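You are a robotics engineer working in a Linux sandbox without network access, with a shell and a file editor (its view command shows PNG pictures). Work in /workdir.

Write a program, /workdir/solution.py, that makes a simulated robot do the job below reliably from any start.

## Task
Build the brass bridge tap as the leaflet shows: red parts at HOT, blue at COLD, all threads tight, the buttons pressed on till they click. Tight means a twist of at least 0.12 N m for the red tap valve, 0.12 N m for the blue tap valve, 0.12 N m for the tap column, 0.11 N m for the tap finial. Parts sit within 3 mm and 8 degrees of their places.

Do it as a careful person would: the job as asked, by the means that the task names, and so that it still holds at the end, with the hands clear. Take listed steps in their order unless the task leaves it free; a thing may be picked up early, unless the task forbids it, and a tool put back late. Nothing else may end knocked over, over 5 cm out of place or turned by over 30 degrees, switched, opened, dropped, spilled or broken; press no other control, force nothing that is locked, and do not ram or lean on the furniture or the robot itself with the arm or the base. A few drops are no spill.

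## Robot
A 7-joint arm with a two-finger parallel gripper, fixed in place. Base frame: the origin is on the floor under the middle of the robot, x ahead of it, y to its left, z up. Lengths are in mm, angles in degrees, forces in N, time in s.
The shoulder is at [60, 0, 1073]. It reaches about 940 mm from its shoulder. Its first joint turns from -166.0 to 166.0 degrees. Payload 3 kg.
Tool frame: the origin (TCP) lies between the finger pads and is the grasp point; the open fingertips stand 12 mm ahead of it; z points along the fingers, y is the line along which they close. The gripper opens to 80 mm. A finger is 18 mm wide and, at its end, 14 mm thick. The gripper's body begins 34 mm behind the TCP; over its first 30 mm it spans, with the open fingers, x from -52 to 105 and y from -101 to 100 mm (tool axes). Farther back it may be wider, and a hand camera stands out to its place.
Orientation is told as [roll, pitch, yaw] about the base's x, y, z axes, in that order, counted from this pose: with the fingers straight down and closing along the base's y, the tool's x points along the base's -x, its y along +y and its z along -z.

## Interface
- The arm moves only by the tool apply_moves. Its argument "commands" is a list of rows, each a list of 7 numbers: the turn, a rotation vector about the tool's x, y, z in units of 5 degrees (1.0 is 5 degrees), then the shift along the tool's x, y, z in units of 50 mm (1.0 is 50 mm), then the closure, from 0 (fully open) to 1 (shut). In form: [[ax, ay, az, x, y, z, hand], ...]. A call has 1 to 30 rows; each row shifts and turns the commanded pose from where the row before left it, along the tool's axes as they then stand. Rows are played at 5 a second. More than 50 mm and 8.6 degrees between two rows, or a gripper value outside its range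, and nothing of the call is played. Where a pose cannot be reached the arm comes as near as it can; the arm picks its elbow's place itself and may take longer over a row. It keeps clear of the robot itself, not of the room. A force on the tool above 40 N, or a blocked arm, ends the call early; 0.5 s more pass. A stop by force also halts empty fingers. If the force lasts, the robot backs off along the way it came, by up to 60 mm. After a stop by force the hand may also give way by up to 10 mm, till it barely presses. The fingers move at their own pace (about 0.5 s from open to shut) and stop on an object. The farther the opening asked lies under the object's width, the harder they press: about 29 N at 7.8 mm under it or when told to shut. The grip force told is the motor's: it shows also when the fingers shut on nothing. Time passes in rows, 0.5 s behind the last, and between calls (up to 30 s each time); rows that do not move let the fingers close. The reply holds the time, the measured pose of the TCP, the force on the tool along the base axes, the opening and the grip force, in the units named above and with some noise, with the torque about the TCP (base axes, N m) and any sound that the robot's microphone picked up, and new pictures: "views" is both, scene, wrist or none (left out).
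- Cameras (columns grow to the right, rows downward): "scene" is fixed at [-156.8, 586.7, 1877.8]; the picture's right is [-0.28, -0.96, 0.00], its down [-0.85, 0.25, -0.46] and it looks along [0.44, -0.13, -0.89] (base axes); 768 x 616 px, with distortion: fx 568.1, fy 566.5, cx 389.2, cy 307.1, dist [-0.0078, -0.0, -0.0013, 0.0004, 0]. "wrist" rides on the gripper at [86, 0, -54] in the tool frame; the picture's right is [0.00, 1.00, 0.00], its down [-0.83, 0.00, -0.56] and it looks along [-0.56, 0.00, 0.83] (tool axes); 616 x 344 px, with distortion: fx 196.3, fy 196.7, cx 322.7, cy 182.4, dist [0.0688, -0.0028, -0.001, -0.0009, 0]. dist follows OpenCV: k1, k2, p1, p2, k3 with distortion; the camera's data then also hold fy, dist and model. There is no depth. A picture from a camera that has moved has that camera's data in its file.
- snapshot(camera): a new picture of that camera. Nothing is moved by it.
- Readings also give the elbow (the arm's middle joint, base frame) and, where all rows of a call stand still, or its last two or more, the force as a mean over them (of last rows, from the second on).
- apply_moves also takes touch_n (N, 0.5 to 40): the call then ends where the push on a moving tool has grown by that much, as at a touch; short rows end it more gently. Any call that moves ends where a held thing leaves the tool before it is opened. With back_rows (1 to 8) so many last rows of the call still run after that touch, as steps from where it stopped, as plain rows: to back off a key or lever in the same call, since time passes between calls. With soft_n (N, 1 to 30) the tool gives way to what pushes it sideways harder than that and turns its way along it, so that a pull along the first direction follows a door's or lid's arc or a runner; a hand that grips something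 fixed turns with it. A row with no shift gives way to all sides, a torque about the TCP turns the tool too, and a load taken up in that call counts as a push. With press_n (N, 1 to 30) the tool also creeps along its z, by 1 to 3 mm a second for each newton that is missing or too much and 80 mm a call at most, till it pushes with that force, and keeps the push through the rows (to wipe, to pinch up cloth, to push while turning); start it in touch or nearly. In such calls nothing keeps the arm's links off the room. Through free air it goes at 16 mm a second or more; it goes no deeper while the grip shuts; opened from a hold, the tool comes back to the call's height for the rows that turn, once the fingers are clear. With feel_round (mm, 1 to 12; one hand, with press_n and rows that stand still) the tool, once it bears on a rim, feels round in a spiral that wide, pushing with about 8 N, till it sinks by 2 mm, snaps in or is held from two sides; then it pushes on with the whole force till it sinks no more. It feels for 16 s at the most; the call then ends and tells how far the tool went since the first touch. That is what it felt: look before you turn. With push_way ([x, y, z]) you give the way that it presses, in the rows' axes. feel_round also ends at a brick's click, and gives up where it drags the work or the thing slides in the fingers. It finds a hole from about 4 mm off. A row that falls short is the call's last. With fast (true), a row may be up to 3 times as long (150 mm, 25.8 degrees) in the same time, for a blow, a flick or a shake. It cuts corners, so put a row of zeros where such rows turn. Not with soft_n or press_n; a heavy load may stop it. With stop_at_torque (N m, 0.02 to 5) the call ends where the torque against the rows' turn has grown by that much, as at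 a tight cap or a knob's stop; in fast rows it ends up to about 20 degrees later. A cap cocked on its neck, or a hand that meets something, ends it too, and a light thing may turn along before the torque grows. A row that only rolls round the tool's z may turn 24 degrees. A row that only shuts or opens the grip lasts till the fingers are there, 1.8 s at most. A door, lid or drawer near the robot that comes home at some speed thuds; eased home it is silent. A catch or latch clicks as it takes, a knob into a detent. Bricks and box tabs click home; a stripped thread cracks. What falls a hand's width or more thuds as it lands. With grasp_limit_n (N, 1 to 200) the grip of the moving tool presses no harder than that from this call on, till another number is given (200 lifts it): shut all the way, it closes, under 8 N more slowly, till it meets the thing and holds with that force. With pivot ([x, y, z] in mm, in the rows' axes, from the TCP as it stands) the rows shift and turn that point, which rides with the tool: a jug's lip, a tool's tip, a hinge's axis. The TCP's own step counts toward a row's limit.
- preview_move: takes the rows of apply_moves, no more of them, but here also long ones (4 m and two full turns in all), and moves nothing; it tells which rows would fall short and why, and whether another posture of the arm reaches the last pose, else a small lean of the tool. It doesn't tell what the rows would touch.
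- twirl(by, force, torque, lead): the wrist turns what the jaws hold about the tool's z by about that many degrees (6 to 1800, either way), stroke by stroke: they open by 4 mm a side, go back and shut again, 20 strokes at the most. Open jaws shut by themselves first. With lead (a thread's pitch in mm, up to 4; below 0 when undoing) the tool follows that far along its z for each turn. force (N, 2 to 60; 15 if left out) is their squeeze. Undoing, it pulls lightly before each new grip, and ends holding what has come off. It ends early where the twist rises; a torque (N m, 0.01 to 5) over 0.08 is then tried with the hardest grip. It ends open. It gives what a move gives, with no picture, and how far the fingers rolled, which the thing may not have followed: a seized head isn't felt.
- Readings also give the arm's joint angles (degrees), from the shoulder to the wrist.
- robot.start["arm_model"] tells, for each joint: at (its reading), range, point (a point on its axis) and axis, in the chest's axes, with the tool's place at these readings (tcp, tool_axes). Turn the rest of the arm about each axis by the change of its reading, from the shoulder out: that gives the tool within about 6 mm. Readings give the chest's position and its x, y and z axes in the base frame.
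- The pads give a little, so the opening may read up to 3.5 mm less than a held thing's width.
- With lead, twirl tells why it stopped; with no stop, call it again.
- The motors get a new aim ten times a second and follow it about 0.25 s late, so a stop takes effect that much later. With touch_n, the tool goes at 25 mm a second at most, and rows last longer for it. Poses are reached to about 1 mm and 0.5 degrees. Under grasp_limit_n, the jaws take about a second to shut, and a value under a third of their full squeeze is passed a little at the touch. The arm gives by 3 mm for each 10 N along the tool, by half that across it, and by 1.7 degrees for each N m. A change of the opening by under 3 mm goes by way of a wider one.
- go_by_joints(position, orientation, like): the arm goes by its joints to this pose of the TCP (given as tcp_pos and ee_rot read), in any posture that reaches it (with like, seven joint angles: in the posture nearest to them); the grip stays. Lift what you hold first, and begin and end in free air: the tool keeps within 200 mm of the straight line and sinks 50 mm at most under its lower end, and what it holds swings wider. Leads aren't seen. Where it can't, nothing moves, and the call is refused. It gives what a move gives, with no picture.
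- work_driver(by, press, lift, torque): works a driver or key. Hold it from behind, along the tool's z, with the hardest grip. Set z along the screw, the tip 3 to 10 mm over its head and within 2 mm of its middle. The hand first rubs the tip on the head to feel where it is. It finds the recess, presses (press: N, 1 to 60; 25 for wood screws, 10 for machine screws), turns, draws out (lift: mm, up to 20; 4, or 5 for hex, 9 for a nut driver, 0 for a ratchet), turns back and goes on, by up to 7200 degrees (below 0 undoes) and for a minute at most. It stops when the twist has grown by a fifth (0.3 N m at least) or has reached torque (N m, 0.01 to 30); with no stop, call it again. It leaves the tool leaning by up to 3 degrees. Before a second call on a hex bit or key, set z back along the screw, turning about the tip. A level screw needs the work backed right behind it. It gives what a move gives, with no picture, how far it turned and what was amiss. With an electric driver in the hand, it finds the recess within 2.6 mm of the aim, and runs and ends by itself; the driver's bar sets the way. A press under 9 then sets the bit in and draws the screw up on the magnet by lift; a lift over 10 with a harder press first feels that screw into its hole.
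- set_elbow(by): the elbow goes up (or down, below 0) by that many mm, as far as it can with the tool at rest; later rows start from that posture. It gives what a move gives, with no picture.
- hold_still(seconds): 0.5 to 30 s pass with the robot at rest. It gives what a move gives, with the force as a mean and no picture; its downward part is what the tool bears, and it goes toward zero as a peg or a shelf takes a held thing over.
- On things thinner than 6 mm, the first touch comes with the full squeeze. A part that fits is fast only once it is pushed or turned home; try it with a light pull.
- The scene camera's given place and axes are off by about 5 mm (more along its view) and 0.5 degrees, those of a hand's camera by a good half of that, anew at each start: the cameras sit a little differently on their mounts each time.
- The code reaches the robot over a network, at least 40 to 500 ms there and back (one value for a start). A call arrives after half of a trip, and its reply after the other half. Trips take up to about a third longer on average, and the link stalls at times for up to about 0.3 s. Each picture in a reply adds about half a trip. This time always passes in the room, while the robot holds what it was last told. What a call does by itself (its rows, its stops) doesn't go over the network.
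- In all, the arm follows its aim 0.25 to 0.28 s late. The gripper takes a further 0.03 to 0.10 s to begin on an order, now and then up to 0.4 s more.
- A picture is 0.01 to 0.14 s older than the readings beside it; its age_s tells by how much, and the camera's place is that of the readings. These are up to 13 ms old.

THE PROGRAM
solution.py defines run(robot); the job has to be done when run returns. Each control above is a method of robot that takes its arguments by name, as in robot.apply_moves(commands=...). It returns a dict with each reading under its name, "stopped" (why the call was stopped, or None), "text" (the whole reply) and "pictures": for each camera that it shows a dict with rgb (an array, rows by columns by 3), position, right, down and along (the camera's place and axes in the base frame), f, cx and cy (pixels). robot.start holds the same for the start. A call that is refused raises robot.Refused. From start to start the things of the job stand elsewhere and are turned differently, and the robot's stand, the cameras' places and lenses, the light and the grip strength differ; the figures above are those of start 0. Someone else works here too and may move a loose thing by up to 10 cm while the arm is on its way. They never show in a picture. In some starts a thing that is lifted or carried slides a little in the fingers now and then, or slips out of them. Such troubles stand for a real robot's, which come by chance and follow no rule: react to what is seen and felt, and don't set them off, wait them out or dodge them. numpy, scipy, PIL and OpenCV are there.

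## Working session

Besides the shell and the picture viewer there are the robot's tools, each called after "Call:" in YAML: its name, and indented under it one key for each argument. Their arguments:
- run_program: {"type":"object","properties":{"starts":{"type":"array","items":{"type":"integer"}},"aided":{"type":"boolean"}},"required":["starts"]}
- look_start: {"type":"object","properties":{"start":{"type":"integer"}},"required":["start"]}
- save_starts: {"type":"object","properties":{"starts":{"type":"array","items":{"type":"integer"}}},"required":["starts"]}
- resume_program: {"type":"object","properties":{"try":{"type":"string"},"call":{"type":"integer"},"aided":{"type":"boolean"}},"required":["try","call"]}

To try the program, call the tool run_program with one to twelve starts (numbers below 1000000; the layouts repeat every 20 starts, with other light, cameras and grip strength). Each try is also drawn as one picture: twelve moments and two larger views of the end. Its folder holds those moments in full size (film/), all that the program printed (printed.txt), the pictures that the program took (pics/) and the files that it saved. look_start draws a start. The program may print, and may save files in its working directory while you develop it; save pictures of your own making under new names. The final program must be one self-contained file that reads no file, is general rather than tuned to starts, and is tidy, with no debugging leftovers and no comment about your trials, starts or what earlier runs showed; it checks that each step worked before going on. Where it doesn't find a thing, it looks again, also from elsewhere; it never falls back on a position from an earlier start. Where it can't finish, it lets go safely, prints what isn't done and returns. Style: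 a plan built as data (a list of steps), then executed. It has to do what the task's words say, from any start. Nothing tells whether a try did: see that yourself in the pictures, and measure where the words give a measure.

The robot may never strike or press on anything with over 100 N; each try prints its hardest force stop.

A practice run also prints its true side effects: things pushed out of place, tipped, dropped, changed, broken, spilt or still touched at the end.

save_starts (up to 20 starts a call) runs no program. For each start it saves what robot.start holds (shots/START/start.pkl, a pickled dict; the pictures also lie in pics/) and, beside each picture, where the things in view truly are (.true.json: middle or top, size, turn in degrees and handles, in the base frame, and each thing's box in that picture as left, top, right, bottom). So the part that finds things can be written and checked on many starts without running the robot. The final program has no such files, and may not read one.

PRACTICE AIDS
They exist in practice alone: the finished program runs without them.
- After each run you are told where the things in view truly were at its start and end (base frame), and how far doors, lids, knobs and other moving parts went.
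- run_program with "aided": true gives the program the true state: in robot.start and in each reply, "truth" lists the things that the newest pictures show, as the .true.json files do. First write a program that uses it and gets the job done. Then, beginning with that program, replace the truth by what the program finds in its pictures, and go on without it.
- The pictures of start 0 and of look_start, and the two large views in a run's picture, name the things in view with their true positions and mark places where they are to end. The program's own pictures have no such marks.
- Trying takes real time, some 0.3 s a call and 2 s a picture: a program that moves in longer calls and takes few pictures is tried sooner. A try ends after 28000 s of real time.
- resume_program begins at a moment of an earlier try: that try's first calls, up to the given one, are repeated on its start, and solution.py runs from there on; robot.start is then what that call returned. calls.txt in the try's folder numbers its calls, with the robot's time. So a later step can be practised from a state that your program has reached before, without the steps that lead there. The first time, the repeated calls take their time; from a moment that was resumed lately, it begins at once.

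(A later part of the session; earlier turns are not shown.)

```bash
cd /workdir && cat src/h_plan.py; cat dev/tr.sh dev/sec.sh dev/hooks.py dev/drops.py dev/ed.py
```

```text
# ---------------------------------------------------------------- keeping clear

FINGERTIP = 12.3


def box_points(xs, ys, zs, spacing):
    """Points on the faces of a box that is given by its range along each axis."""
    ticks = [np.linspace(low, high, int(np.ceil((high - low) / spacing)) + 1) for low, high in (xs, ys, zs)]
    points = np.array(list(itertools.product(*ticks)))
    return points[np.any((points == points.min(0)) | (points == points.max(0)), axis=1)]


def finger_points(inner, outer):
    """The room that the fingers take while their gap changes between two widths."""
    points = box_points((0, 4), (0, 6), (0, 8), 1) * (4.75, 1 / 6, -5.8) + (-9.5, 0, FINGERTIP)
    thickness = np.clip(10 - 0.55 * points[:, 2], 14.5, 28)
    points[:, 1] = inner / 2 + points[:, 1] * ((outer - inner) / 2 + thickness)
    return np.vstack([points, points * (1, -1, 1)])


HAND_POINTS = np.vstack([box_points((-31, 31), (-101, 101), (-108, -34), 13),
                         box_points((-53, -31), (-26, 26), (-104, -42), 13),
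                         box_points((31, 70), (-18, 18), (-110, -72), 13),
                         box_points((70, 105), (-18, 18), (-95, -48), 13),
                         box_points((-50, 50), (-50, 50), (-240, -108), 25)])
HAND_REACH = 108.0


def hand_points(inner, outer):
    return np.vstack([HAND_POINTS, finger_points(inner, outer)])


class Relief:
    """The heights of things as seen from above, each widened by a margin on demand."""

    def __init__(self, things, floor, middle):
        self.grid = Grid(middle, 720, 1.5)
        self.heights = np.full((self.grid.count, self.grid.count), floor, np.float32)
        for thing in things:
            points = thing.surface.astype(np.float32)
            np.maximum.at(self.heights, self.grid.index(points), points[:, 2])
        self.widened = {}

    def widen(self, margin):
        if margin not in self.widened:
            size = 2 * round(margin / self.grid.cell) + 1
            brush = cv2.getStructuringElement(cv2.MORPH_ELLIPSE if 3 < size < 20 else cv2.MORPH_RECT, (size, size))
            self.widened[margin] = cv2.dilate(self.heights, brush)
        return self.widened[margin]

    def under(self, points, margin):
        return self.widen(margin)[self.grid.index(points)]

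    def room(self, points, height=None):
        """Level distances from points to the nearest thing over a height, or else to any step."""
        closed = self.widen(3)
        plain = self.widen(4.5) - closed < 2 if height is None else closed <= height
        distances = cv2.distanceTransform(plain.astype(np.uint8), cv2.DIST_L2, 5)
        return distances[self.grid.index(points)] * self.grid.cell + 3

    def gaps(self, point_sets, margin):
        """For each set of points, its least height over the relief."""
        return (point_sets[..., 2] - self.under(point_sets, margin)).min(1)

    def clearance(self, poses, points, margin):
        """For each pose, the least height over the relief of some points that ride with it."""
        points = points.astype(np.float32)
        gaps = [np.zeros(0)]
        for first in range(0, len(poses), 200):
            batch = poses[first:first + 200]
            placed = (points @ np.array([pose.R.T for pose in batch], np.float32)
                      + np.array([pose.p for pose in batch], np.float32)[:, None])
            gaps.append(self.gaps(placed, margin))
        return np.concatenate(gaps)


# ---------------------------------------------------------------- planning

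NOT_UPRIGHT = 30.0


@dataclass
class Grasp:
    """The tool's pose in a part's frame, the grip held, and the opening to come down with.

    A grasp that cannot lift its part has a slide: how far to draw it along the table.
    """
    tool: Pose
    grip: Grip
    opening: float
    cost: float = 0.0
    slide: np.ndarray = None


def cheapest_first(options, costs):
    return [options[i] for i in np.argsort(costs, kind="stable")]


def with_lift(pose):
    return [pose, pose.moved(50 * UP)]


def grip_axes(grip, pitches):
    """Tool axes in the part's frame for closing on a grip; at pitch 0 they point down its axis."""
    frame = swing(UP, grip.end - grip.start)
    leaning = [tool_axes(-90, pitch) for pitch in pitches]
    return [spun @ R for spun in (frame @ rot_z(angle) for angle in grip.flats or range(0, 360, 15)) for R in leaning]


def fitting_tools(thing, either_way=False):
    """Tool poses in a part's frame by which it can be fitted.

    One way round, the camera sees the hub of a standing spout. A spout that lies flat is gripped aslant.
    """
    kind, grip, flank = thing.kind, thing.kind.grips[0], spout_flank(thing.pose)
    if kind is not SPOUT:
        return [Pose(kind.held_at, R) for R in grip_axes(grip, [0])]
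    if angle_between(thing.pose.R[2], flank) > 1:
        return [Pose(kind.held_at, tool_axes(yaw)) for yaw in (0, 180)[:1 + either_way]]
    side, along = np.round(flank), unit(grip.end - grip.start)
    across = np.column_stack([-along, np.cross(side, along), -side])
    return [Pose(grip.middle + 5 * side, across @ turn(vec(0, 1, 0), 32))]


def pinches(thing):
    """Grips across a part as it lies, in all level directions; it may turn as the pads close.

    None closes into a cover's mouth, where a fingertip would jam.
    """
    middle, upright, hollow = thing.kind.anchor * UP, swing(UP, thing.pose.R[2]), thing.kind is COVER
    for angle in range(0, 180, 6):
        frame = Pose(middle, upright @ rot_z(angle))
        points = frame.to_local(thing.shape.points)
        x, y, z = points[np.abs(points[:, 1]) < 9.5].T
        left, right, width = x < x.min() + 1.5, x > x.max() - 1.5, np.ptp(x)
        top = vec(x.min() + width / 2, 0, min(z[left].max(), z[right].max()))
        if width < OPEN_WIDE - 14 and not (hollow and abs(frame.R[2, 0]) > 0.35):
            yield Grip(*frame.to_world([top - 8 * UP, top]), width, flats=(angle, angle + 180),
                       slack=4.5 if hollow else width - 6, cost=20 + abs(y[left].mean() - y[right].mean()))


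def fits_in_hand(points, width, opening):
    """Whether a part, given in the tool's frame, stays off the palm and lets the pads close."""
    x, y, z = points.T
    on_palm = (z < -31.5) & (x > -56) & (x < 34) | (z < -45)
    in_the_way = (np.abs(x) < 8) & (z < FINGERTIP) & (np.abs(y) > width / 2 + 2) & (np.abs(y) < opening / 2 + 30)
    return not (on_palm | in_the_way).any()


def ways_down(kind, held, width, margin):
    """The ways to set down a part that has this pose in the tool's frame, the best first.

    Each has a cost, the tool's direction that then points down, and the TCP's height over the table,
    which the fingers keep off by the margin.
    """
    top = held.R @ kind.rest[2]
    if kind.flips and top[2] > 0:
        top = -top
    angles = np.radians(np.arange(-80, 81, 4))
    downs = np.vstack([-top, np.stack([np.sin(angles), 0 * angles, np.cos(angles)], axis=1)])
    corners = vec((31, 101, -34), (-53, 26, -42), (105, 18, -48), (-31, 101, -34), (-50, 50, -108))
    tips = vec((9.5, width / 2 + 21, FINGERTIP), (-9.5, width / 2 + 21, FINGERTIP))
    sideways = np.column_stack([downs[:, 0], np.abs(downs[:, 1]), downs[:, 2]])
    hand = np.maximum((sideways @ corners.T).max(1) + 4.5, (sideways @ tips.T).max(1)) + margin
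    part = (downs @ held.to_world(kind.shape.hull).T).max(1)
    drop, tilt = np.maximum(hand - part, 0), angle_between(-downs, top)
    upright = tilt < kind.steady
    fall = part - downs @ held.to_world(kind.shape.centre)
    costs = (np.where(upright, 12 * (tilt / kind.steady) ** 2, NOT_UPRIGHT + (fall if kind.topples else tilt) / 3)
             + np.where(drop < np.where(upright, kind.steady / 6 + 1, 6), 1.5 * drop, 500)
             + (angle_between(downs, UP) / 35) ** 2)
    return cheapest_first(list(zip(costs, downs, np.maximum(hand, part))), costs)


class Planner:
    """Finds tool poses that the arm can reach and that keep it clear of what is on the table."""

    def __init__(self, kinematics, world):
        self.kinematics, self.world = kinematics, world
        self.failed = []
        self.used_spots = defaultdict(list)

    def relief(self, without=(), extra=()):
        things = [thing for thing in self.world.things if thing not in without] + list(extra)
        return Relief(things, self.world.floor, self.world.body.pose.p)

    def reachable(self, poses, relief, spare=5):
        """Which poses the arm reaches with degrees to spare and its forearm clear, save those that keep failing."""
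        travel, joints = self.kinematics.solve(poses)
        failures = [sum(np.linalg.norm(pose.p - other.p) < 50 and pose.angle_to(other) < 25 for other in self.failed)
                    for pose in poses]
        return (travel > spare) & (relief.gaps(self.kinematics.forearm(joints), 20) > 10) & np.less(failures, 2)

    def first_reachable(self, options, poses_of, relief):
        """The first of some options all of whose poses are reachable, or None."""
        for first in range(0, len(options), 40):
            batch = options[first:first + 40]
            fine = self.reachable([pose for option in batch for pose in poses_of(option)], relief)
            fine = fine.reshape(len(batch), -1).all(1)
            if fine.any():
                return batch[fine.argmax()]
        return None

    def efforts(self, start, goals):
        """About how many seconds it takes to get from a pose to each of some others."""
        leans, twists = self.kinematics.leans_and_twists([start, *goals])
        angles = np.hypot(twists - twists[0], np.degrees(np.linalg.norm(leans - leans[0], axis=1)))
        return np.maximum(angles[1:] / 35, [np.linalg.norm(goal.p - start.p) / 200 for goal in goals])

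    def route(self, start, goal, openings, held=None):
        """Poses from straight over the start to straight over the goal that pass above everything."""
        length, angle = self.kinematics.span(start, goal)
        rows = max(length / 42, angle / 7)
        shares = np.linspace(0, 1, int(3 * rows) + 2)
        poses = self.kinematics.between(start, goal, shares)
        for pose in poses[1:-1]:
            pose.p += level(self.kinematics.bearing(pose.p)) * max(0, 310 - self.kinematics.distance(pose.p))
        points = np.vstack([hand_points(*openings)] + ([held.surface[::7]] if held else []))
        relief, forearm = self.relief(), self.kinematics.forearm(self.kinematics.solve(poses)[1])
        lift = np.maximum(16 - relief.clearance(poses, points, 13), 10 - relief.gaps(forearm, 20))
        apart = np.maximum(np.abs(shares[:, None] - shares) * rows - 0.6, 0)
        lift = np.maximum((lift - 35 * apart).max(1), 0)
        return [pose.moved(height * UP) for pose, height in zip(poses, lift)]

    def vantage(self, place, distance, near, unlike=()):
        """A handy pose from which the hand camera sees a place, and from another side than before."""
        relief = self.relief()
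        axes = [near.R] + [self.kinematics.facing(place, twist, outward)
                           for twist in range(-90, 200, 30) for outward in (0, 20, 40)]
        rays = unit(vec((-0.45, 0, 1), (-0.45, 0.55, 1), (-0.45, -0.55, 1), (-0.27, 0, 1), (-0.8, 0, 1)))
        poses, costs = [], []
        for R, ray, stretch in itertools.product(axes, rays, (1, 1.3, 1.7)):
            sight = R @ ray
            if sight[2] < -0.6:
                line = place - sight * np.arange(35, stretch * distance, 8)[:, None]
                hidden = np.any(line[:, 2] < relief.under(line, 7))
                alike = sum(max(0, 42 - angle_between(sight, place - pose.to_world(CAMERA_PLACE))) for pose in unlike)
                poses.append(Pose(place - sight * stretch * distance - R @ CAMERA_PLACE, R))
                costs.append(8 * hidden + alike / 4 + 12 * (stretch - 1))
        poses = cheapest_first(poses, costs + self.efforts(near, poses))
        return self.first_reachable(self.in_free_air(poses, relief), lambda pose: [pose], relief)

    def in_free_air(self, poses, relief):
        return list(itertools.compress(poses, relief.clearance(poses, hand_points(OPEN_WIDE, OPEN_WIDE), 13) > 18))

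    def clear_grasps(self, thing, grip, tools, relief, most_lift):
        """Grasps from tool poses in a part's frame, each raised till it touches nothing else."""
        up = thing.pose.R[2]
        tools = [tool for tool in tools if up @ tool.axis < -0.35 and abs(up @ tool.R[:, 1]) < 0.6]
        poses = [thing.pose @ tool for tool in tools]
        palm = relief.clearance(poses, HAND_POINTS, 7) - 4
        grasps = []
        for play, margin, cost in ((14, 4.5, 0), (9, 3, 3), (5, 1.5, 10)):
            opening = max(grip.width, grip.clear_width) + play
            fingers = relief.clearance(poses, finger_points(grip.width + 2 * margin, opening), margin) - 1.5
            lifts = np.maximum(-np.minimum(palm, fingers), 0)
            for i in np.flatnonzero(lifts < most_lift):
                tool = tools[i].moved(lifts[i] * up)
                covered = grip.covered(tool)
                if covered > 3 and fits_in_hand(tool.to_local(thing.shape.points[::5]), grip.width, opening):
                    grasps.append(Grasp(tool, grip, opening, cost + grip.cost + 1.5 * max(8 - covered, 0)))
        return grasps

    def best_grasp(self, thing, grasps, near, relief):
        efforts = self.efforts(near, [thing.pose @ grasp.tool for grasp in grasps])
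        grasps = cheapest_first(grasps, efforts + [grasp.cost for grasp in grasps])
        return self.first_reachable(grasps, lambda grasp: with_lift(thing.pose @ grasp.tool), relief)

    def fitting_grasp(self, thing, near, relief, either_way=True, places=()):
        """A grasp by which a part can be fitted; places are poses that it must then be able to take."""
        grasps = self.clear_grasps(thing, thing.kind.grips[0], fitting_tools(thing, either_way), relief, 2.0)
        if places:
            grasps = [grasp for grasp in grasps
                      if self.reachable([place @ grasp.tool for place in places], relief).all()]
        return self.best_grasp(thing, grasps, near, relief)

    def shifting_grasp(self, thing, near, relief, anyhow=False):
        """A grasp by which a part can be set down elsewhere, as nearly upright as may be."""
        best = None
        for aside in (0, 3.5, 7):
            grasps = [best] if best else []
            for grip in pinches(thing) if anyhow else thing.kind.grips:
                tools = [Pose(grip.middle - R @ vec(x, 0, depth), R)
                         for R in grip_axes(grip, range(-180, 180, 8)) for x in {-aside, aside} for depth in (1, 6)]
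                for grasp in self.clear_grasps(thing, grip, tools, relief, 16):
                    pose = thing.pose @ grasp.tool
                    grasp.cost += (ways_down(thing.kind, grasp.tool.inverse(), grip.width, 3)[0][0] + aside / 3
                                   + (angle_between(pose.axis, -UP) / 35) ** 2 + 25 * pose.R[2, 1] ** 2)
                    grasps += [grasp] * int(grasp.cost < 400)
            best = self.best_grasp(thing, grasps, near, relief)
            if best and best.cost < 10:
                break
        return best

    def sliding_grasp(self, spout, near, relief):
        """A grasp on the spout's hub, with the shortest clear way to where the spout can be lifted."""
        grasps = []
        for grip, lean in [(SPOUT_HUB, 10)] + [(pinch, 50) for pinch in pinches(spout)]:
            tools = [Pose(grip.middle - R[:, 2], R) for R in grip_axes(grip, range(-lean, lean + 1, 10))]
            grasps += self.clear_grasps(spout, grip, tools, relief, 16)
        grasps.sort(key=lambda grasp: grasp.cost)
        known_table, ways = cKDTree(self.world.bare_spots), []
        for direction in range(0, 360, 4):
            line = [spout.pose.moved(length * level(direction)) for length in range(0, 330, 12)]
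            clear = np.cumprod(relief.clearance(line, SPOUT.shape.points[::11], 4.5) > -3).sum()
            ways += [line[:count] for count in range(3, clear + 1)]
        for way in sorted(ways, key=len):
            ends = [Thing(SPOUT, pose) for pose in way[-2:]]
            if known_table.query(ends[1].centre)[0] < 70 and all(self.fitting_grasp(end, near, relief) for end in ends):
                for grasp in grasps:
                    tools = [pose @ grasp.tool for pose in way]
                    hand = hand_points(grasp.grip.width, grasp.opening)
                    if relief.clearance(tools, hand, 4.5).min() > 1 and self.reachable(tools, relief).all():
                        return replace(grasp, slide=way[-1].p - spout.pose.p)
        return None

    def moving_grasp(self, thing, near, relief):
        """The best grasp of any sort by which to get a part away from where it is."""
        return (self.fitting_grasp(thing, near, relief) or self.shifting_grasp(thing, near, relief)
                or (self.sliding_grasp(thing, near, relief) if thing.kind is SPOUT
                    else self.shifting_grasp(thing, near, relief, anyhow=True)))

    def free_spots(self, kind, near, relief, shunned):
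        """Bare places on the table within easy reach, the handiest first, with a cost for each."""
        spots, floor = self.world.bare_spots, self.world.floor
        distances = self.kinematics.distance(spots)
        room = relief.room(spots) * (np.abs(relief.under(spots, 3) - spots[:, 2]) < 1.5)
        costs = (np.linalg.norm(spots - near.p, axis=1) / 100 + np.maximum(np.abs(distances - 550) - 110, 0) / 8
                 + np.maximum(kind.shape.radius + 35 - room, 0) / 3
                 + np.maximum(HAND_REACH + 25 - relief.room(spots, floor + 50), 0) / 8)
        for other in self.world.loose if kind.topples else []:
            costs += np.maximum(HAND_REACH + 25 - np.linalg.norm(spots - other.centre, axis=1), 0) / 15
        for other in shunned:
            costs += np.maximum(HAND_REACH + 60 - np.linalg.norm(spots - other.centre, axis=1), 0) / 4
        for spot in self.used_spots[kind]:
            costs += 12 * (np.linalg.norm((spots - spot)[:, :2], axis=1) < 40)
        order = [i for i in np.argsort(costs) if room[i] > min(kind.shape.radius, 30) + 12][:60]
        return spots[order], costs[order]

    def next_tool(self, held, tool, upright):
        """The pose in which the hand will take up again what it sets down, counted from the tool's."""
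        thing, kind = Thing(held.kind, tool @ held.pose), held.kind
        floor = thing.surface[:, 2].min()
        if upright or kind is SPOUT:
            thing = thing.rested(kind.rest[2] if upright else spout_flank(thing.pose), floor)
            return tool.inverse() @ min((thing.pose @ grasp for grasp in fitting_tools(thing)), key=tool.angle_to)
        grasp = kind.topples and self.shifting_grasp(thing, tool, Relief([], floor, thing.centre))
        return tool.inverse() @ thing.pose @ grasp.tool if grasp else Pose()

    def putting_pose(self, held, width, near, reserved, shunned=()):
        """Where the tool sets the held part down on a free spot, away from things yet to come."""
        relief = self.relief(extra=reserved)
        spots, spot_costs = self.free_spots(held.kind, near, relief, shunned)
        for cost, down, height in ways_down(held.kind, held.pose, width, 1)[:12:2]:
            axes = turns(np.outer(range(0, 360, 20), UP)) @ swing(DOWNWARD @ down, -UP) @ DOWNWARD
            poses = [Pose(spot - (R @ held.centre) * (1, 1, 0) + height * UP, R) for spot in spots for R in axes]
            costs = np.repeat(spot_costs, len(axes)) + self.efforts(near, poses)
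            under = relief.under(np.array([pose.to_world(held.surface[::9]) for pose in poses]), 7)
            fine = ((np.abs(under - np.repeat(spots[:, 2:], len(axes), axis=0)).max(1) < 1.5)
                    & (relief.clearance(poses, HAND_POINTS, 7) > 4)
                    & (relief.clearance(poses, finger_points(width, width + 12), 4.5) > 0.5))
            again = self.next_tool(held, poses[costs.argmin()], cost < NOT_UPRIGHT)
            tools = [pose @ again for pose in poses]
            reachable = self.reachable([end for tool in tools for end in with_lift(tool)], relief, spare=15)
            costs += 40 * ((relief.clearance(tools, HAND_POINTS, 10) < 3.5) | ~reachable.reshape(-1, 2).all(1))
            poses = cheapest_first(list(itertools.compress(poses, fine)), costs[fine])
            pose = self.first_reachable(poses, with_lift, relief)
            if pose:
                self.used_spots[held.kind].append(pose.to_world(held.centre))
                return pose
        return None
#!/bin/bash
# trace summary: tr.sh run [from-step] [to-step] [width]
awk -v a="${2:--1}" -v b="${3:-99}" 'BEGIN{s=-1} /========/{s=$5} s>=a && s<=b' $1/trace.txt | grep -E "^#|twirl|stopped|heard|reach|press" | sed 's/the force on the tool changed by as much as was asked.*got/TOUCH/; s/apply_ comma/n/; s/; the commanded pose is now the measured one//; s/ cpu=0\.[0-9]$//; s/ r=\[[^]]*\]//; s/mean force: \[[^]]*\]//' | cut -c1-${4:-220}
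#!/bin/bash
awk -v k="$2" '/========/{on=($3==k)} on' runs/$1/trace.txt | grep -E "^#|stopped|heard|reach" | sed 's/the force on the tool changed by as much as was asked.*got/TOUCH/; s/apply_ comma/n/; s/ cpu=.*$//; s/ F=.* g=[0-9.]*//' | cut -c1-${3:-170}


# ================= practice hooks
import sys, time, pickle, json, traceback
sys.path.insert(0, '/workdir/dev')
from logrobot import Logged
_plain_run = run
NAMES = {'bridge tap body': BODY, 'valve seat': SEAT, 'valve cover': COVER, 'cross handle': HANDLE, 'spout seal': SEAL, 'swan spout': SPOUT,
         'red tap valve': RED_VALVE, 'blue tap valve': BLUE_VALVE, 'red tap button': RED_BUTTON, 'blue tap button': BLUE_BUTTON,
         'tap column': COLUMN, 'tap finial': FINIAL}
_S = {}
def _fmt(x): return np.array2string(np.round(np.asarray(x, float), 1), separator=',', suppress_small=True).replace(' ', '')
def _vs_truth(t):
    c = [u for u in (_S['r'].seen or []) if NAMES.get(u['name']) is t.kind]
    s = f"{t.kind.name} c={_fmt(t.centre)} tilt={t.pose.tilt:.0f} m={t.clarity:.2f}"
    if c:
        u = min(c, key=lambda u: np.linalg.norm(t.centre - u['centre'])); s += f" err={_fmt(t.centre - u['centre'])} truetilt={u['tilt']}"
    return s
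def _state():
    h = _S.get('hand')
    if not h: return None
    w = h.world; d = lambda ts: [(t.kind.name, t.pose.p, t.pose.R) for t in ts]
    return dict(n=_S['r'].n, tap=d(w.tap), scenery=d(w.scenery), loose=d(w.loose), held=d([h.held] if h.held else []), usual=w.usual_match,
                mount=(h.arm.camera.mount.p, h.arm.camera.mount.R), wood=h.arm.camera.wood, width=h.arm.width, held_width=h.held_width)
def _hook(owner, name, after=None, before=None):
    old = owner[name] if isinstance(owner, dict) else getattr(owner, name)
    def new(*a, **k):
        if before: _S['r'].say(f'> {name}', before(*a, **k))
        t0 = time.process_time(); out = old(*a, **k)
        if after: _S['r'].say(f'< {name}', after(out, *a, **k), f'cpu={time.process_time() - t0:.1f}')
        return out
    owner.__setitem__(name, new) if isinstance(owner, dict) else setattr(owner, name, new)
def _held(h): return f"held p={_fmt(h.held.pose.p)} tilt={_fmt(Rotation.from_matrix(swing(-UP, h.held.pose.axis)).as_rotvec(degrees=True))}"
_old_init = Hand.__init__
def _init(s, *a): _old_init(s, *a); _S['hand'] = s
Hand.__init__ = _init
_old_look = Arm.look
def _look(s):
    f = sys._getframe(1); names = []
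    while f and len(names) < 4:
        if f.f_code.co_name not in ('new', 'look_from', 'look_round', '<listcomp>'): names.append(f.f_code.co_name)
        f = f.f_back
    _S['r'].tag = dict(by=names, step=_S.get('step'), state=_state()); return _old_look(s)
Arm.look = _look
def _begin(s, step):
    _S['step'] = PLAN.index(step); return f"======== {_S['step']} {step} t={s.arm.reply['time']} cpu={time.process_time():.0f}"
_hook(Builder, 'carry_out', before=_begin)
_hook(globals(), 'locate_tap', lambda o, w, v: _vs_truth(w.body))
_hook(globals(), 'feel_height', lambda o, h: h.world.floor)
_hook(globals(), 'calibrate', lambda o, w, c, *a: f"{o:.2f} {_vs_truth(w.body)} mount={_fmt(c.mount.p)}")
def _surveyed(h, arm):
    pickle.dump(h.world.bare_spots, open('bare.pkl', 'wb'))
    return f"missing={[k.name for k in h.world.missing()]} spots={len(h.world.bare_spots)}"
_hook(globals(), 'survey', _surveyed)
_hook(Hand, 'inspect', lambda o, *a, **k: o and _vs_truth(o))
_old_review = Hand.review
def _review(s, views, place, reach):
    pickle.dump(dict(n=_S['r'].n, count=len(views), place=place, reach=reach, state=_state()), open('reviews.pkl', 'ab')); _old_review(s, views, place, reach)
Hand.review = _review
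_hook(Hand, 'sweep', before=lambda s, *a: '')
_hook(Hand, 'look_about', lambda o, s, p: [k.name for k in s.world.missing()], lambda s, p: _fmt(p))
_hook(World, 'oddities', lambda o, *a: _fmt(o))
_hook(Hand, 'find_tap', before=lambda s: '')
_hook(Hand, 'unwind', lambda o, s: s.arm.reply['joint angles'], lambda s: s.arm.reply['joint angles'])
_hook(Hand, 'pick', lambda o, s, t, g: f"{_held(s)} w={s.held_width}", lambda s, t, g: f"{t.kind.name} cost={g.cost:.1f} open={g.opening} lean={angle_between((t.pose @ g.tool).axis, -UP):.0f}")
_hook(Hand, 'slide', lambda o, s, t, g: _vs_truth(t), lambda s, t, g: _fmt(g.slide))
_hook(Hand, 'measure_held', lambda o, s, *a, **k: _held(s))
_hook(Hand, 'put_down', lambda o, s, *a: _vs_truth(s.world.loose[-1]), lambda s, *a: '')
_hook(World, 'track_tap', lambda o, s, *a, **k: f"{o} p={_fmt(s.body.pose.p)} yaw={s.body.pose.yaw:.2f}")
_hook(Builder, 'shift', before=lambda s, t, *a, **k: t.kind.name)
_plain_foot = Builder.foot_height
def _gauged(o, s, step, views):
    if o is None: return f'{step} None views={len(views)}'
    a, b = s.spins(step, o)
    return f'{step} dz={o.p[2] - s.world.floor - step.home:.1f} yaw={a - b:.1f} tilt={o.tilt:.0f} views={len(views)}'
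_hook(Builder, 'gauge', _gauged)
_hook(Builder, 'retake', before=lambda s, t: str(t))
_hook(Builder, 'lower', lambda o, s, *a, **k: f"{o} foot={_plain_foot(s):.1f}")
_print = print
def print(*a): _S['r'].say('PRINT', *a); _print(*a)
def run(robot):
    _S['r'] = r = Logged(robot)
    pickle.dump(robot.start, open('start.pkl', 'wb'))
    try:
        _plain_run(r)
    except Exception:
        r.say(traceback.format_exc()); _print(traceback.format_exc()[-600:])
    import resource
    r.say('end cpu', time.process_time(), 'MB', resource.getrusage(resource.RUSAGE_SELF).ru_maxrss // 1024)
# practice: let some parts fall on their way to the post, by opening the fingers
from logrobot import which
_aim=Builder.aim
def _dropping(b,step):
    if 'rng' not in _S:
        _S['rng']=rng=np.random.default_rng(which(_S['r'])+SEED); w=np.array(WEIGHTS,float); _S['drops']=set(rng.choice(15,DROPS,replace=False,p=w/w.sum()).tolist())
    i=PLAN.index(step); rng=_S['rng']
    if i in _S['drops']:
        _S['drops'].remove(i); arm,hand=b.arm,b.hand
        hover=b.tool_for(step,step.entry+22,b.choose_spin(step)); route=b.planner.route(arm.pose,hover,(arm.opening,60),hand.held)
        n=int(np.clip(rng.uniform(0.15,0.8)*len(route),1,len(route)-3))
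        arm.go(*route[:n+1]); hand.check(); _S['r'].say('DROP',step.kind.name,_fmt(b.world.body.pose.to_local(arm.pose.p)))
        arm.go(arm.pose.turned(turn(level(rng.uniform(0,360)),10),arm.pose.p).moved(12*UP))
        arm.width=hand.held_width+20; arm.go(*[p.moved(12*UP) for p in route[n+1:n+5]]); arm.grip(0); hand.check()
    return _aim(b,step)
Builder.aim=_dropping
_close=Hand.close_on
def _close_on(s,thing,grasp):
    if grasp.grip.cost>=20: print('pinch',thing.kind.name)
    return _close(s,thing,grasp)
Hand.close_on=_close_on
def sub(name,old,new,count=1):
    p=f'/workdir/src/{name}.py'; s=open(p).read()
    assert s.count(old)>=1,(name,old[:70]); assert count!=1 or s.count(old)==1,('many',name,old[:70])
    open(p,'w').write(s.replace(old,new))
def swap(name,start,end,new):
    """replaces from the line containing start up to (not including) end"""
    p=f'/workdir/src/{name}.py'; s=open(p).read(); assert s.count(start)==1,(s.count(start),start)
    i=s.index(start); j=s.index(end,i+len(start)) if end else len(s)
    open(p,'w').write(s[:i]+new+s[j:])
```

```bash
cd /workdir && grep -n "slide" runs/025_start33/trace.txt | head; L=$(grep -n "> slide" runs/025_start33/trace.txt | head -1 | cut -d: -f1); sed -n "$((L-3)),$((L+60))p" runs/025_start33/trace.txt | cut -c1-260
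```

```text
99:# > slide [-15.1,143.2,0.]
109:# < slide spout c=[746.8,209.7,929.7] tilt=10 m=0.31 err=[2.8,-0.3,0.7] truetilt=10 cpu=0.1
116:# > slide [-2.5,72.,0.]
125:# < slide spout c=[744.9,249.9,927.3] tilt=11 m=0.41 err=[0.9,-0.1,-1.7] truetilt=10 cpu=0.1
74 snapshot {'camera': 'wrist'} 
# < inspect spout c=[753.1,138.7,927.9] tilt=10 m=0.31 err=[1.1,-0.3,-1.1] truetilt=10 cpu=1.9
# > shift spout
# > slide [-15.1,143.2,0.]
75 apply_ comma=7 t=159.5 p=[764.7,74.6,970.6] r=[-9.1,6.5,-13.3] F=[0.2,-0.8,0.0] T=[0.01,0.01,-0.01] w=46.0 g=0.0
76 apply_ comma=4 touch=4 t=161.2 p=[763.3,71.3,950.2] r=[-9.1,6.4,-13.3] F=[0.8,-0.6,0.6] T=[-0.02,0.03,0.0] w=46.0 g=0.1
77 apply_ comma=4 touch=4 t=162.8 p=[763.4,71.5,942.8] r=[-9.0,6.4,-13.8] F=[-0.8,0.6,2.0] T=[0.04,0.0,-0.03] w=46.0 g=0.0
78 apply_ comma=2 t=164.0 p=[762.5,71.5,942.5] r=[-9.0,7.1,-13.3] F=[0.0,-0.1,4.5] T=[0.11,0.02,-0.03] w=45.9 g=0.1
79 apply_ comma=2 t=165.5 p=[762.2,71.8,944.1] r=[-8.9,6.9,-13.3] F=[-0.5,-0.7,7.4] T=[0.01,0.04,0.01] w=33.4 g=36.0 mean force: [0.19, -0.8, 6.42]
80 apply_ comma=2 t=166.7 p=[762.3,71.8,944.1] r=[-8.9,6.9,-13.3] F=[0.6,-0.9,6.4] T=[0.01,0.04,0.02] w=33.4 g=35.8 mean force: [0.13, -0.94, 7.15]
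81 apply_ comma=30 touch=8 t=170.9 p=[756.0,142.8,944.2] r=[-9.1,6.9,-13.4] F=[-1.3,-0.1,1.2] T=[-0.02,0.04,0.03] w=33.4 g=35.8 stopped in row 17: the force on the tool changed by as much as was asked; the commanded pose now lies on the row's line, as far alon
82 apply_ comma=2 t=172.2 p=[756.0,142.8,944.1] r=[-9.1,6.9,-13.4] F=[-0.3,-0.3,0.1] T=[0.02,-0.04,0.02] w=44.3 g=0.0 mean force: [-0.48, -0.13, 0.19]
83 apply_ comma=4 t=173.8 p=[757.0,144.4,972.0] r=[-9.1,6.9,-13.4] F=[0.0,0.0,0.2] T=[0.01,0.03,-0.01] w=44.3 g=0.0
# < slide spout c=[746.8,209.7,929.7] tilt=10 m=0.31 err=[2.8,-0.3,0.7] truetilt=10 cpu=0.1
84 apply_ comma=5 t=175.9 p=[715.5,102.6,1080.2] r=[0.2,0.0,-13.1] F=[-0.7,0.5,0.1] T=[0.0,-0.01,-0.01] w=80.1 g=0.2
85 snapshot {'camera': 'wrist'} 
86 apply_ comma=7 t=178.7 p=[713.4,301.9,1089.1] r=[10.1,-17.2,-14.6] F=[0.2,0.1,0.2] T=[0.01,0.0,0.01] w=80.1 g=0.1
87 snapshot {'camera': 'wrist'} 
# < inspect spout c=[745.3,209.6,926.3] tilt=11 m=0.41 err=[1.3,-0.4,-2.7] truetilt=10 cpu=1.4
# > shift spout
# > slide [-2.5,72.,0.]
88 apply_ comma=6 t=183.1 p=[756.9,145.9,972.4] r=[-10.3,6.3,-14.4] F=[0.4,0.4,0.8] T=[-0.01,0.02,-0.02] w=46.1 g=0.1
89 apply_ comma=4 touch=4 t=184.8 p=[755.3,143.9,950.6] r=[-10.3,6.2,-14.4] F=[0.6,-0.2,0.7] T=[0.01,0.01,0.02] w=46.1 g=0.1
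90 apply_ comma=4 touch=4 t=186.4 p=[753.0,142.8,943.5] r=[-9.8,6.0,-14.4] F=[0.0,0.0,2.0] T=[0.07,-0.01,-0.03] w=46.1 g=0.0
91 apply_ comma=2 t=187.8 p=[753.9,142.0,944.5] r=[-9.8,5.9,-14.4] F=[1.3,-1.2,4.4] T=[-0.09,-0.04,0.0] w=33.2 g=38.7 mean force: [0.86, -0.47, 3.99]
92 apply_ comma=2 t=189.0 p=[753.9,142.0,944.5] r=[-9.8,5.9,-14.4] F=[0.9,-0.5,5.1] T=[-0.04,-0.06,-0.01] w=33.2 g=39.5 mean force: [1.36, -0.66, 4.43]
93 apply_ comma=16 touch=8 t=192.0 p=[752.5,183.1,944.6] r=[-10.2,5.9,-14.6] F=[-0.3,0.7,1.7] T=[-0.01,0.02,0.03] w=33.2 g=39.3 stopped in row 11: the force on the tool changed by as much as was asked; the commanded pose now lies on the row's line, as far alon
94 apply_ comma=2 t=193.4 p=[752.6,183.0,944.6] r=[-10.2,5.9,-14.5] F=[-0.5,0.3,0.5] T=[0.01,-0.02,0.0] w=44.3 g=0.1 mean force: [-0.05, -0.02, -0.12]
95 apply_ comma=4 t=195.0 p=[755.1,185.4,972.1] r=[-10.2,5.9,-14.5] F=[1.0,0.4,0.1] T=[0.0,0.0,0.02] w=44.3 g=0.1
# < slide spout c=[744.9,249.9,927.3] tilt=11 m=0.41 err=[0.9,-0.1,-1.7] truetilt=10 cpu=0.1
96 apply_ comma=1 t=196.4 p=[755.8,184.5,982.4] r=[-10.2,5.9,-14.5] F=[-0.4,-0.5,-0.3] T=[0.01,0.0,0.02] w=44.3 g=0.1
97 apply_ comma=9 t=199.0 p=[671.8,382.6,994.4] r=[0.2,0.0,-55.7] F=[-0.1,-0.8,0.3] T=[-0.02,0.01,0.0] w=80.2 g=0.1
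98 snapshot {'camera': 'wrist'} 
99 apply_ comma=5 t=201.3 p=[595.5,375.3,989.4] r=[-0.2,0.1,-34.9] F=[-0.1,0.0,0.1] T=[0.01,0.01,-0.02] w=80.2 g=0.0
100 snapshot {'camera': 'wrist'} 
# < inspect seat c=[600.5,369.,927.9] tilt=0 m=0.57 err=[0.5,0.,-0.1] truetilt=0 cpu=0.9
# > pick seat cost=3.2 open=32 lean=0
101 apply_ comma=1 t=204.0 p=[601.2,367.9,969.4] r=[0.1,0.1,-30.5] F=[0.4,-0.1,0.2] T=[-0.02,-0.05,-0.02] w=31.9 g=0.0
102 apply_ comma=4 touch=4 t=205.8 p=[600.6,369.0,946.1] r=[0.1,0.0,-30.1] F=[0.5,0.1,-0.8] T=[0.01,-0.04,-0.02] w=31.9 g=0.1
103 apply_ comma=3 touch=4 t=207.2 p=[600.9,368.8,938.8] r=[0.1,0.1,-30.0] F=[0.0,0.2,0.7] T=[0.03,-0.02,0.0] w=31.9 g=0.0
104 apply_ comma=2 t=208.6 p=[600.9,368.7,938.8] r=[0.1,0.0,-30.0] F=[0.4,-0.8,-0.2] T=[-0.02,0.04,-0.01] w=16.6 g=42.7 mean force: [-0.08, 0.17, 0.14]
105 apply_ comma=2 t=210.0 p=[600.9,368.7,938.8] r=[0.1,0.0,-30.0] F=[-1.1,-0.2,0.5] T=[0.0,0.0,-0.02] w=16.6 g=42.3 mean force: [-0.02, -0.1, -0.1]
106 apply_ comma=5 t=211.8 p=[599.8,368.5,983.7] r=[0.1,0.0,-30.0] F=[-0.6,0.0,0.5] T=[0.03,-0.02,0.02] w=16.6 g=42.7
# < pick held p=[0.4,0.,16.9] tilt=[0.,0.,0.] w=16.6 cpu=0.0
107 apply_ comma=5 t=213.6 p=[638.2,242.9,1029.3] r=[-0.1,0.1,-19.1] F=[0.0,-0.2,0.6] T=[0.0,0.0,0.01] w=16.6 g=43.2
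# DROP seat [-122.9,-12.3,125.4]
108 apply_ comma=2 t=214.8 p=[638.9,242.7,1040.6] r=[-5.1,-8.5,-18.4] F=[0.6,-0.6,0.0] T=[0.01,0.01,0.03] w=16.6 g=43.1
109 apply_ comma=4 t=216.4 p=[651.8,206.1,1044.9] r=[-0.2,-0.3,-15.0] F=[-0.4,-0.2,0.2] T=[-0.03,0.0,-0.01] w=36.7 g=0.1
110 apply_ comma=2 t=217.8 p=[651.4,205.6,1044.6] r=[-0.3,-0.3,-15.0] F=[-0.2,0.0,-0.1] T=[-0.03,-0.01,0.03] w=0.0 g=33.1 mean force: [0.33, 0.05, 0.1]
# PRINT seat at HOT: the seat slipped out of the fingers
111 apply_ comma=2 t=219.1 p=[650.5,204.9,1052.9] r=[-0.3,-0.3,-15.0] F=[-0.4,0.4,-0.8] T=[-0.01,0.0,0.0] w=79.9 g=0.1
112 snapshot {'camera': 'wrist'} 
113 apply_ comma=6 t=221.6 p=[716.2,228.1,1057.1] r=[0.0,0.1,-41.0] F=[0.1,0.3,0.1] T=[0.01,0.03,0.01] w=79.9 g=0.0
114 snapshot {'camera': 'wrist'} 
# < track_tap True p=[650.8,119.7,903.9] yaw=-90.03 cpu=0.1
# < track_tap True p=[650.8,119.7,903.9] yaw=-90.02 cpu=0.1
# < gauge seat at HOT None views=2 cpu=0.1
# > look_about [651.4,205.6,1044.6]
115 apply_ comma=24 t=228.1 p=[495.8,136.1,1029.7] r=[-20.1,-0.3,109.3] F=[0.1,-0.6,0.5] T=[-0.02,-0.04,-0.02] w=79.9 g=0.1
116 snapshot {'camera': 'wrist'} 
117 apply_ comma=24 t=234.1 p=[483.1,270.6,1097.2] r=[17.1,-10.1,-42.3] F=[0.3,0.5,-0.6] T=[0.0,0.0,0.0] w=79.9 g=0.1
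118 snapshot {'camera': 'wrist'} 
# < oddities [[741.4,322.6,909.9],
[771.4,316.6,909.9],
```

```bash
cd /workdir && cat src/a_head.py src/c_parts.py src/j_survey.py
```

```text
"""Builds the brass bridge tap.

The hand camera maps the table by fitting the kit's shapes to its pictures. Then the steps of PLAN are
carried out in turn: fetch the part, line it up with its post, lower it, make it fast, and look whether
it sits right. A step that goes wrong is taken up again from what a fresh look shows.

Lengths are in mm, angles in degrees.
"""
import itertools
import re
from collections import Counter, defaultdict
from contextlib import suppress
from dataclasses import dataclass, field, replace
from functools import cached_property

import cv2
import numpy as np
from scipy import ndimage
from scipy.spatial import ConvexHull, cKDTree
from scipy.spatial.transform import Rotation


# ---------------------------------------------------------------- the kit's shapes

POST_SPACING = 85.0
RIM_HEIGHT = 90.0
BASE_SIZE = (270.0, 110.0, 24.0)
LABEL_PLACES = {RED: vec(-85.5, -43, 24), BLUE: vec(85.5, -43, 24)}
BOARD_SIZE = (250.0, 200.0, 12.0)
PEG_PLACE = vec(-80, 70, 12)
BLOCK_SIZE = (150.0, 180.0, 18.0)
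LEAFLET_WIDTH = 420.0
SPOUT_PATH = [(14, 16.9), (37, 16.2), (46, 15.6), (52, 16), (57, 17.7), (61.5, 21), (69.9, 31.9),
              (78.7, 45.1), (84, 52), (89, 56.2), (94, 58.2), (100, 59.3), (114.7, 60.7),
              (120.5, 60), (125.5, 57.8), (130, 54.2), (134, 49.3), (140.5, 37.8), (145, 28)]


def bridge_skins():
    cup = [(16.2, 58), (18.1, 68), (18.1, 90), (9.4, 90), (9.4, 70)]
    post = lathe([(26, 24), (26, 26), (14.8, 31.5), (12.5, 37), (13.4, 46)] + cup)
    return [(BRASS, post - (POST_SPACING, 0, 0)), (BRASS, post + (POST_SPACING, 0, 0)),
            (BRASS, lathe([(0, 45), (7.8, 46), (12.7, 50.5)] + cup)),
            (BRASS, tube([(-72, 56.5), (-13, 56.5)], 8.2)), (BRASS, tube([(13, 56.5), (72, 56.5)], 8.2))]


def body_shape():
    plate = [(WALNUT, slab(BASE_SIZE[0] - 1, BASE_SIZE[1] - 1, 0, BASE_SIZE[2] - 0.5))]
    labels = [(colour, slab(50, 18, -0.4, 0) + place) for colour, place in LABEL_PLACES.items()]
    return Shape(bridge_skins() + plate + labels, voxel=1.2)


def seat_shape():
    return Shape([(WHITE, lathe([(6, 0), (8, 0), (9, 1), (9, 11), (8, 12), (4.6, 12), (4.6, 0), (6, 0)]))])


def valve_shape(colour):
    return Shape([(BRASS, lathe([(0, 0), (7.2, 0), (8.2, 1), (8.2, 9)])),
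                  (BRASS, hex_prism([(8, 9), (11, 9), (11, 21), (8, 21)])),
                  (colour, lathe([(8.9, 21), (8.9, 26.8), (4.4, 26.8)])),
                  (BRASS, lathe([(4.4, 26.8), (4.4, 56.8), (3.6, 57.8), (0, 57.8)]))])


def cover_shape():
    return Shape([(BRASS, lathe([(16, 0), (17.4, 0), (18.1, 1.6), (17.4, 3), (17.4, 12), (17, 16),
                                 (15.7, 20), (13.3, 23.6), (10.6, 25.7), (10.6, 27.2), (4.5, 27.2),
                                 (4.5, 22), (14, 16), (14, 0), (16, 0)]))])


def handle_shape():
    arm = lathe([(3.8, 9), (3.4, 14), (3.7, 18), (5.3, 21), (6, 23.5), (5.3, 26), (3, 28), (0, 28.5)])
    hub = lathe([(4.9, 0), (10.8, 0), (10.8, 15.8), (4.9, 15.8), (4.9, 0)])
    return Shape([(BRASS, hub)] + [
        (BRASS, Pose((0, 0, 8), rot_z(90 * k) @ turn(vec(0, 1, 0), 90)).to_world(arm)) for k in range(4)])


def button_shape(colour):
    return Shape([(colour, lathe([(0, 8), (4.6, 8), (4.6, 3)])),
                  (BRASS, lathe([(4.6, 3), (4.6, 0), (10.4, 0), (10.4, 0.2)])),
                  (SHADED_BRASS, lathe([(10.4, 0.2), (10.4, 4.2), (9.7, 4.2)])),
                  (colour, lathe([(10, 4.2), (10, 11), (9.2, 12.9), (7, 14.5), (3.7, 15.6), (0, 16)]))])


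def column_shape():
    return Shape([(BRASS, lathe([(0, 0), (8, 0), (8, 8.8), (16.4, 8.8), (16.4, 12.2), (11.8, 16.4),
                                 (11.6, 29.7), (13.2, 33.1), (11.4, 37.9), (11.2, 54.1), (14.7, 57.9),
                                 (14.7, 63), (6.1, 63), (6.1, 117.5), (4, 118.3), (3.8, 128),
                                 (0, 128)]))], voxel=0.8)


def seal_shape():
    return Shape([(BLACK, lathe([(10, 0), (13.5, 0), (13.5, 8.4), (6.6, 8.4), (6.6, 0), (10, 0)]))])


def spout_shape():
    hub = lathe([(8, 0), (14.2, 0), (14.2, 2), (16.2, 9.2), (17.6, 18.2), (16.3, 26.8), (14.2, 34),
                 (14.2, 36.4), (8, 36.4), (7, 35.4), (7, 1), (8, 0)])
    nozzle = Pose((145.8, 0, 25), turn(vec(0, 1, 0), -22)).to_world(
        lathe([(0, 0), (9.6, 0), (9.6, 7.5), (7.5, 8.5)]))
    return Shape([(BRASS, hub), (BRASS, tube(SPOUT_PATH, 7.5)), (BRASS, nozzle)], voxel=0.9)


def spout_flank(pose):
    """The spout's own direction that points up once it has fallen onto its lower side."""
    return unit(vec(-0.048, np.copysign(1, pose.R[2, 1]), -0.113))


def finial_shape():
    return Shape([(BRASS, lathe([(4, 9), (4, 0), (12.7, 0), (12.7, 10.6), (8.7, 14.7), (4.5, 18.9),
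                                 (5, 21), (7.1, 24.3), (7.9, 27.4), (7.3, 29.7), (5.9, 31.8),
                                 (3.2, 34), (0, 35)]))])


def board_shape(length, width, height):
    return Shape([(WOOD, slab(length, width, 0, height))], voxel=2.0)


def leaflet_shape():
    """The leaning sheet and its foot, both behind its lower edge on the x axis."""
    sheet = slab(LEAFLET_WIDTH, 307, -2, 0) + (0, 153.5, 0)
    foot = slab(LEAFLET_WIDTH, 170, 0, 2, spacing=10) + (0, 88, 0)
    return Shape([(WHITE, sheet @ turn(vec(1, 0, 0), 60).T), (WHITE, foot)], voxel=3.0)


@dataclass
class Grip:
    """A band for the pads to close across.

    They need clear_width to get round it, and on it may close to slack under its width.
    The less sure their hold on it, the higher its cost.
    """
    start: np.ndarray
    end: np.ndarray
    width: float
    flats: tuple = ()
    clear_width: float = 0.0
    slack: float = 4.5
    cost: float = 0.0

    @property
    def middle(self):
        return (self.start + self.end) / 2

    def covered(self, tool):
        """How many mm of the band lie between the pads."""
        x, _, z = tool.to_local(np.linspace(self.start, self.end, 24)).T
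        return np.mean((np.abs(x) < 8) & (z > -8) & (z < 11.8)) * np.linalg.norm(self.end - self.start)


def band(bottom, top, width, **details):
    return Grip(bottom * UP, top * UP, width, **details)


@dataclass(eq=False)
class Kind:
    """What is known of a sort of thing.

    Its colours give it away in pictures, near its height anchor. It looks the same after a turn by
    period (0: by any turn), and also upside down if it flips. Let go, it rights itself from a
    tilt of up to steady, and a stubby one else lies with one of a few tilts. For fitting it is held
    by its first grip with the TCP at held_at.
    """
    name: str
    shape: Shape
    count: int = 1
    colours: tuple = (BRASS,)
    anchor: float = 0.0
    period: float = 0.0
    flips: bool = False
    steady: float = 0.0
    lies: tuple = ()
    held_at: np.ndarray = None
    grips: list = ()
    rest: np.ndarray = field(default_factory=lambda: np.eye(3))

    @property
    def topples(self):
        return self.steady < 20


def valve_kind(name, colour):
    return Kind(name, valve_shape(colour), 1, (colour, BRASS), 24, period=60, steady=6, held_at=27.5 * UP,
                grips=[band(9, 21, 22, flats=range(0, 360, 60), clear_width=26), band(9, 21, 24, cost=1),
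                       band(32, 52, 8.8, clear_width=16, cost=2)])


def button_kind(name, colour):
    return Kind(name, button_shape(colour), 1, (colour, BRASS), 10, steady=30, lies=(90,), held_at=15 * UP,
                grips=[band(0, 11, 21.4)])


SEAT = Kind("seat", seat_shape(), 2, (WHITE,), 6, flips=True, steady=30, lies=(90,), held_at=17 * UP,
            grips=[band(1, 11, 18)])
RED_VALVE, BLUE_VALVE = valve_kind("red valve", RED), valve_kind("blue valve", BLUE)
COVER = Kind("cover", cover_shape(), 2, (BRASS,), 13, steady=35, lies=(92, 136), held_at=19.5 * UP,
             grips=[band(1, 16, 35)])
HANDLE = Kind("handle", handle_shape(), 2, (BRASS,), 8, period=90, flips=True, steady=45, held_at=15 * UP,
              grips=[band(3, 13, 27, flats=range(45, 360, 90), clear_width=44, slack=8)])
BUTTONS = RED_BUTTON, BLUE_BUTTON = button_kind("red button", RED), button_kind("blue button", BLUE)
COLUMN = Kind("column", column_shape(), 1, (BRASS,), 30, steady=3, held_at=99 * UP,
              grips=[band(88, 110, 12.2), band(68, 88, 12.2, cost=1), band(39, 53, 23, cost=2)])
SEAL = Kind("seal", seal_shape(), 2, (BLACK,), 4.3, flips=True, steady=45, held_at=14.5 * UP,
            grips=[band(0, 8.6, 27.6)])
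SPOUT = Kind("spout", spout_shape(), 1, (BRASS,), 18, period=360, steady=4, held_at=vec(70, 0, 37.5),
             grips=[Grip(vec(63, 0, 22), vec(77, 0, 42), 15), Grip(vec(28, 0, 16.3), vec(48, 0, 16), 15, cost=1)],
             rest=turn(vec(0, 1, 0), 10))
SPOUT_HUB = band(28, 36.4, 32, flats=(-20, 0, 20, 160, 180, 200))
FINIAL = Kind("finial", finial_shape(), 1, (BRASS,), 10, steady=28, lies=(105,), held_at=15 * UP,
              grips=[band(0, 10.6, 25.4)])
PARTS = [SEAT, RED_VALVE, BLUE_VALVE, COVER, HANDLE, RED_BUTTON, BLUE_BUTTON, COLUMN, SEAL, SPOUT, FINIAL]

BODY = Kind("body", body_shape(), period=360)
BRIDGE = Shape(bridge_skins(), voxel=1.2)
LEAFLET = Kind("leaflet", leaflet_shape(), period=360)
BOARD = Kind("parts board", board_shape(*BOARD_SIZE), period=180)
BLOCK = Kind("parts block", board_shape(*BLOCK_SIZE), period=180)
PEG = Kind("peg", Shape([(WOOD, lathe([(6, 0), (6, 28), (0, 28)]))]))


@dataclass(eq=False)
class Thing:
    kind: Kind
    pose: Pose
    clarity: float = 0.5

    @property
    def shape(self):
        return self.kind.shape

    @property
    def centre(self):
        return self.pose.to_world(self.shape.centre)

    @property
    def surface(self):
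        return self.pose.to_world(self.shape.points)

    @property
    def stands(self):
        return abs(wrap(self.pose.tilt, 180)) < 3

    def rested(self, top, height):
        """The same thing with one of its own directions turned up, and its lowest point at a height."""
        pose = self.pose.turned(swing(self.pose.R @ top, UP), self.centre)
        return Thing(self.kind, pose.moved((height - pose.to_world(self.shape.hull)[:, 2].min()) * UP))

    def near(self, point, distance):
        return np.linalg.norm(self.centre - point) < self.shape.radius + distance

    def hides(self, points, eye):
        return self.shape.blocks(self.pose.to_local(points), self.pose.to_local(eye))
# ---------------------------------------------------------------- the first look round

USUAL_TABLE_HEIGHT = 900.0


def spot_tap(arm):
    """The body's rough place from the fixed camera, with the arm drawn aside if it hides it."""
    kinematics = arm.kinematics
    grid = Grid(kinematics.shoulder, 900, 5.0)
    sightings = []
    for bearing in (0, 45, -45):
        sightings.append(spot_body([arm.overview()], grid, USUAL_TABLE_HEIGHT))
        if sightings[-1][0] > 0.22:
            break
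        aside = kinematics.shoulder + 330 * level(bearing) + 200 * UP
        arm.go(Pose(aside, kinematics.facing(aside, 0)))
    return Thing(BODY, max(sightings, key=lambda sighting: sighting[0])[1])


def locate_tap(world, views):
    """The body's pose to a few mm, from the sweep's pictures."""
    body = world.body
    grid = Grid(body.pose.p, 300, 4.0)
    sightings = [spot_body(views, grid, world.floor + rise) for rise in range(-60, 61, 20)]
    pose = face_labels(max(sightings, key=lambda sighting: sighting[0])[1], views)
    body.pose = Witnesses(views, pose.at(60), most=7).climb(BODY.shape, pose, -np.inf, 1.6, 9, UPRIGHT)[1]
    fit_edges([body], views, SLIDE_AND_SPIN, (5, 4, 3, 3))


def feel_height(hand):
    """Sets the body's height by touching the middle post with the shut fingers."""
    arm, body = hand.arm, hand.world.body
    poses = [Pose(body.pose.at(RIM_HEIGHT + FINGERTIP + 28), tool_axes(body.pose.yaw + side)) for side in (-90, 90)]
    poses = cheapest_first(poses, hand.planner.efforts(arm.pose, poses))
    above = hand.planner.first_reachable(poses, lambda pose: [pose], hand.planner.relief()) or poses[0]
    hand.travel(above, width=0.0)
    if arm.go(above.moved(-45 * UP), pace=3, touch_n=3):
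        raise Setback("the tap body was not under the fingers")
    arm.play([], rest=6, press_n=3)
    body.pose = Pose((*body.pose.p[:2], arm.pose.p[2] - FINGERTIP - RIM_HEIGHT), body.pose.R)
    arm.go(above, pace=15)


def circle_tap(hand):
    """Close pictures of the body from four sides."""
    kinematics, planner = hand.arm.kinematics, hand.planner
    place, relief = hand.world.body.pose.at(RIM_HEIGHT), planner.relief()
    poses = []
    for twist in (170, 90, 0, -80):
        axes = [kinematics.facing(place, twist, outward) for outward in (0, 10, 20, 30)]
        options = [Pose(place - R @ (CAMERA_PLACE + distance * unit(vec(-0.4, 0, 0.9))), R)
                   for distance in (195, 230, 270) for R in axes]
        options = [pose for pose in planner.in_free_air(options, relief) if pose.p[2] > place[2] + 75]
        poses.append(planner.first_reachable(options, lambda pose: [pose], relief))
    return [hand.look_from(pose, within=np.inf) for pose in poses if pose]


def calibrate(world, camera, far_views, near_views):
    """Fits the body and the camera's mount together; tells how well they then match the pictures."""
    fit_edges([world.body], far_views, SLIDE_AND_SPIN, (5, 4, 3, 3))
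    fit_edges([world.body], far_views, SLIDE_AND_SPIN, (4, 3, 3), camera=camera)
    reaches = [6, 5, 4, 4] + [3] * 6 + [2] * 6 + [1.5] * 4
    return fit_edges([world.body], far_views + near_views, SLIDE_AND_SPIN, reaches, camera=camera)


def survey(arm):
    """Finds the tap, trues up the hand camera on it and maps the table; gives the hand for that world."""
    arm.camera = Camera()
    world = World(spot_tap(arm))
    hand = Hand(arm, world)
    arm.go(arm.pose.moved(max(world.floor + 285 - arm.pose.p[2], 0) * UP))
    views = hand.sweep()
    arm.camera.wood = wood_colour(views)
    locate_tap(world, views)
    world.find_scenery(views, arm.kinematics.shoulder)
    close_views = circle_tap(hand)
    fit_edges([world.body], close_views, SLIDE_AND_SPIN, (6, 4, 3))
    feel_height(hand)
    for view in views:
        view.forget()
    world.usual_match = calibrate(world, arm.camera, views, close_views)
    if world.usual_match < 0.2:
        raise Setback("the pictures of the tap body do not agree")
    views += close_views
    world.find_scenery(views, arm.kinematics.shoulder)
    world.find_parts(views, world.body.pose.p, TABLE_REACH)
    world.find_peg(views)
    world.find_bare_spots(views)
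    hand.check_oddities(views, world.body.pose.p, TABLE_REACH)
    return hand


def first_look(arm):
    """Surveys the table, again if that goes wrong; gives the hand for the job, or None."""
    for _ in range(3):
        try:
            return survey(arm)
        except Setback as setback:
            print(f"first look: {setback}")
            arm.go(arm.pose.moved(max(USUAL_TABLE_HEIGHT + 300 - arm.pose.p[2], 0) * UP), pace=20)
    return None
```

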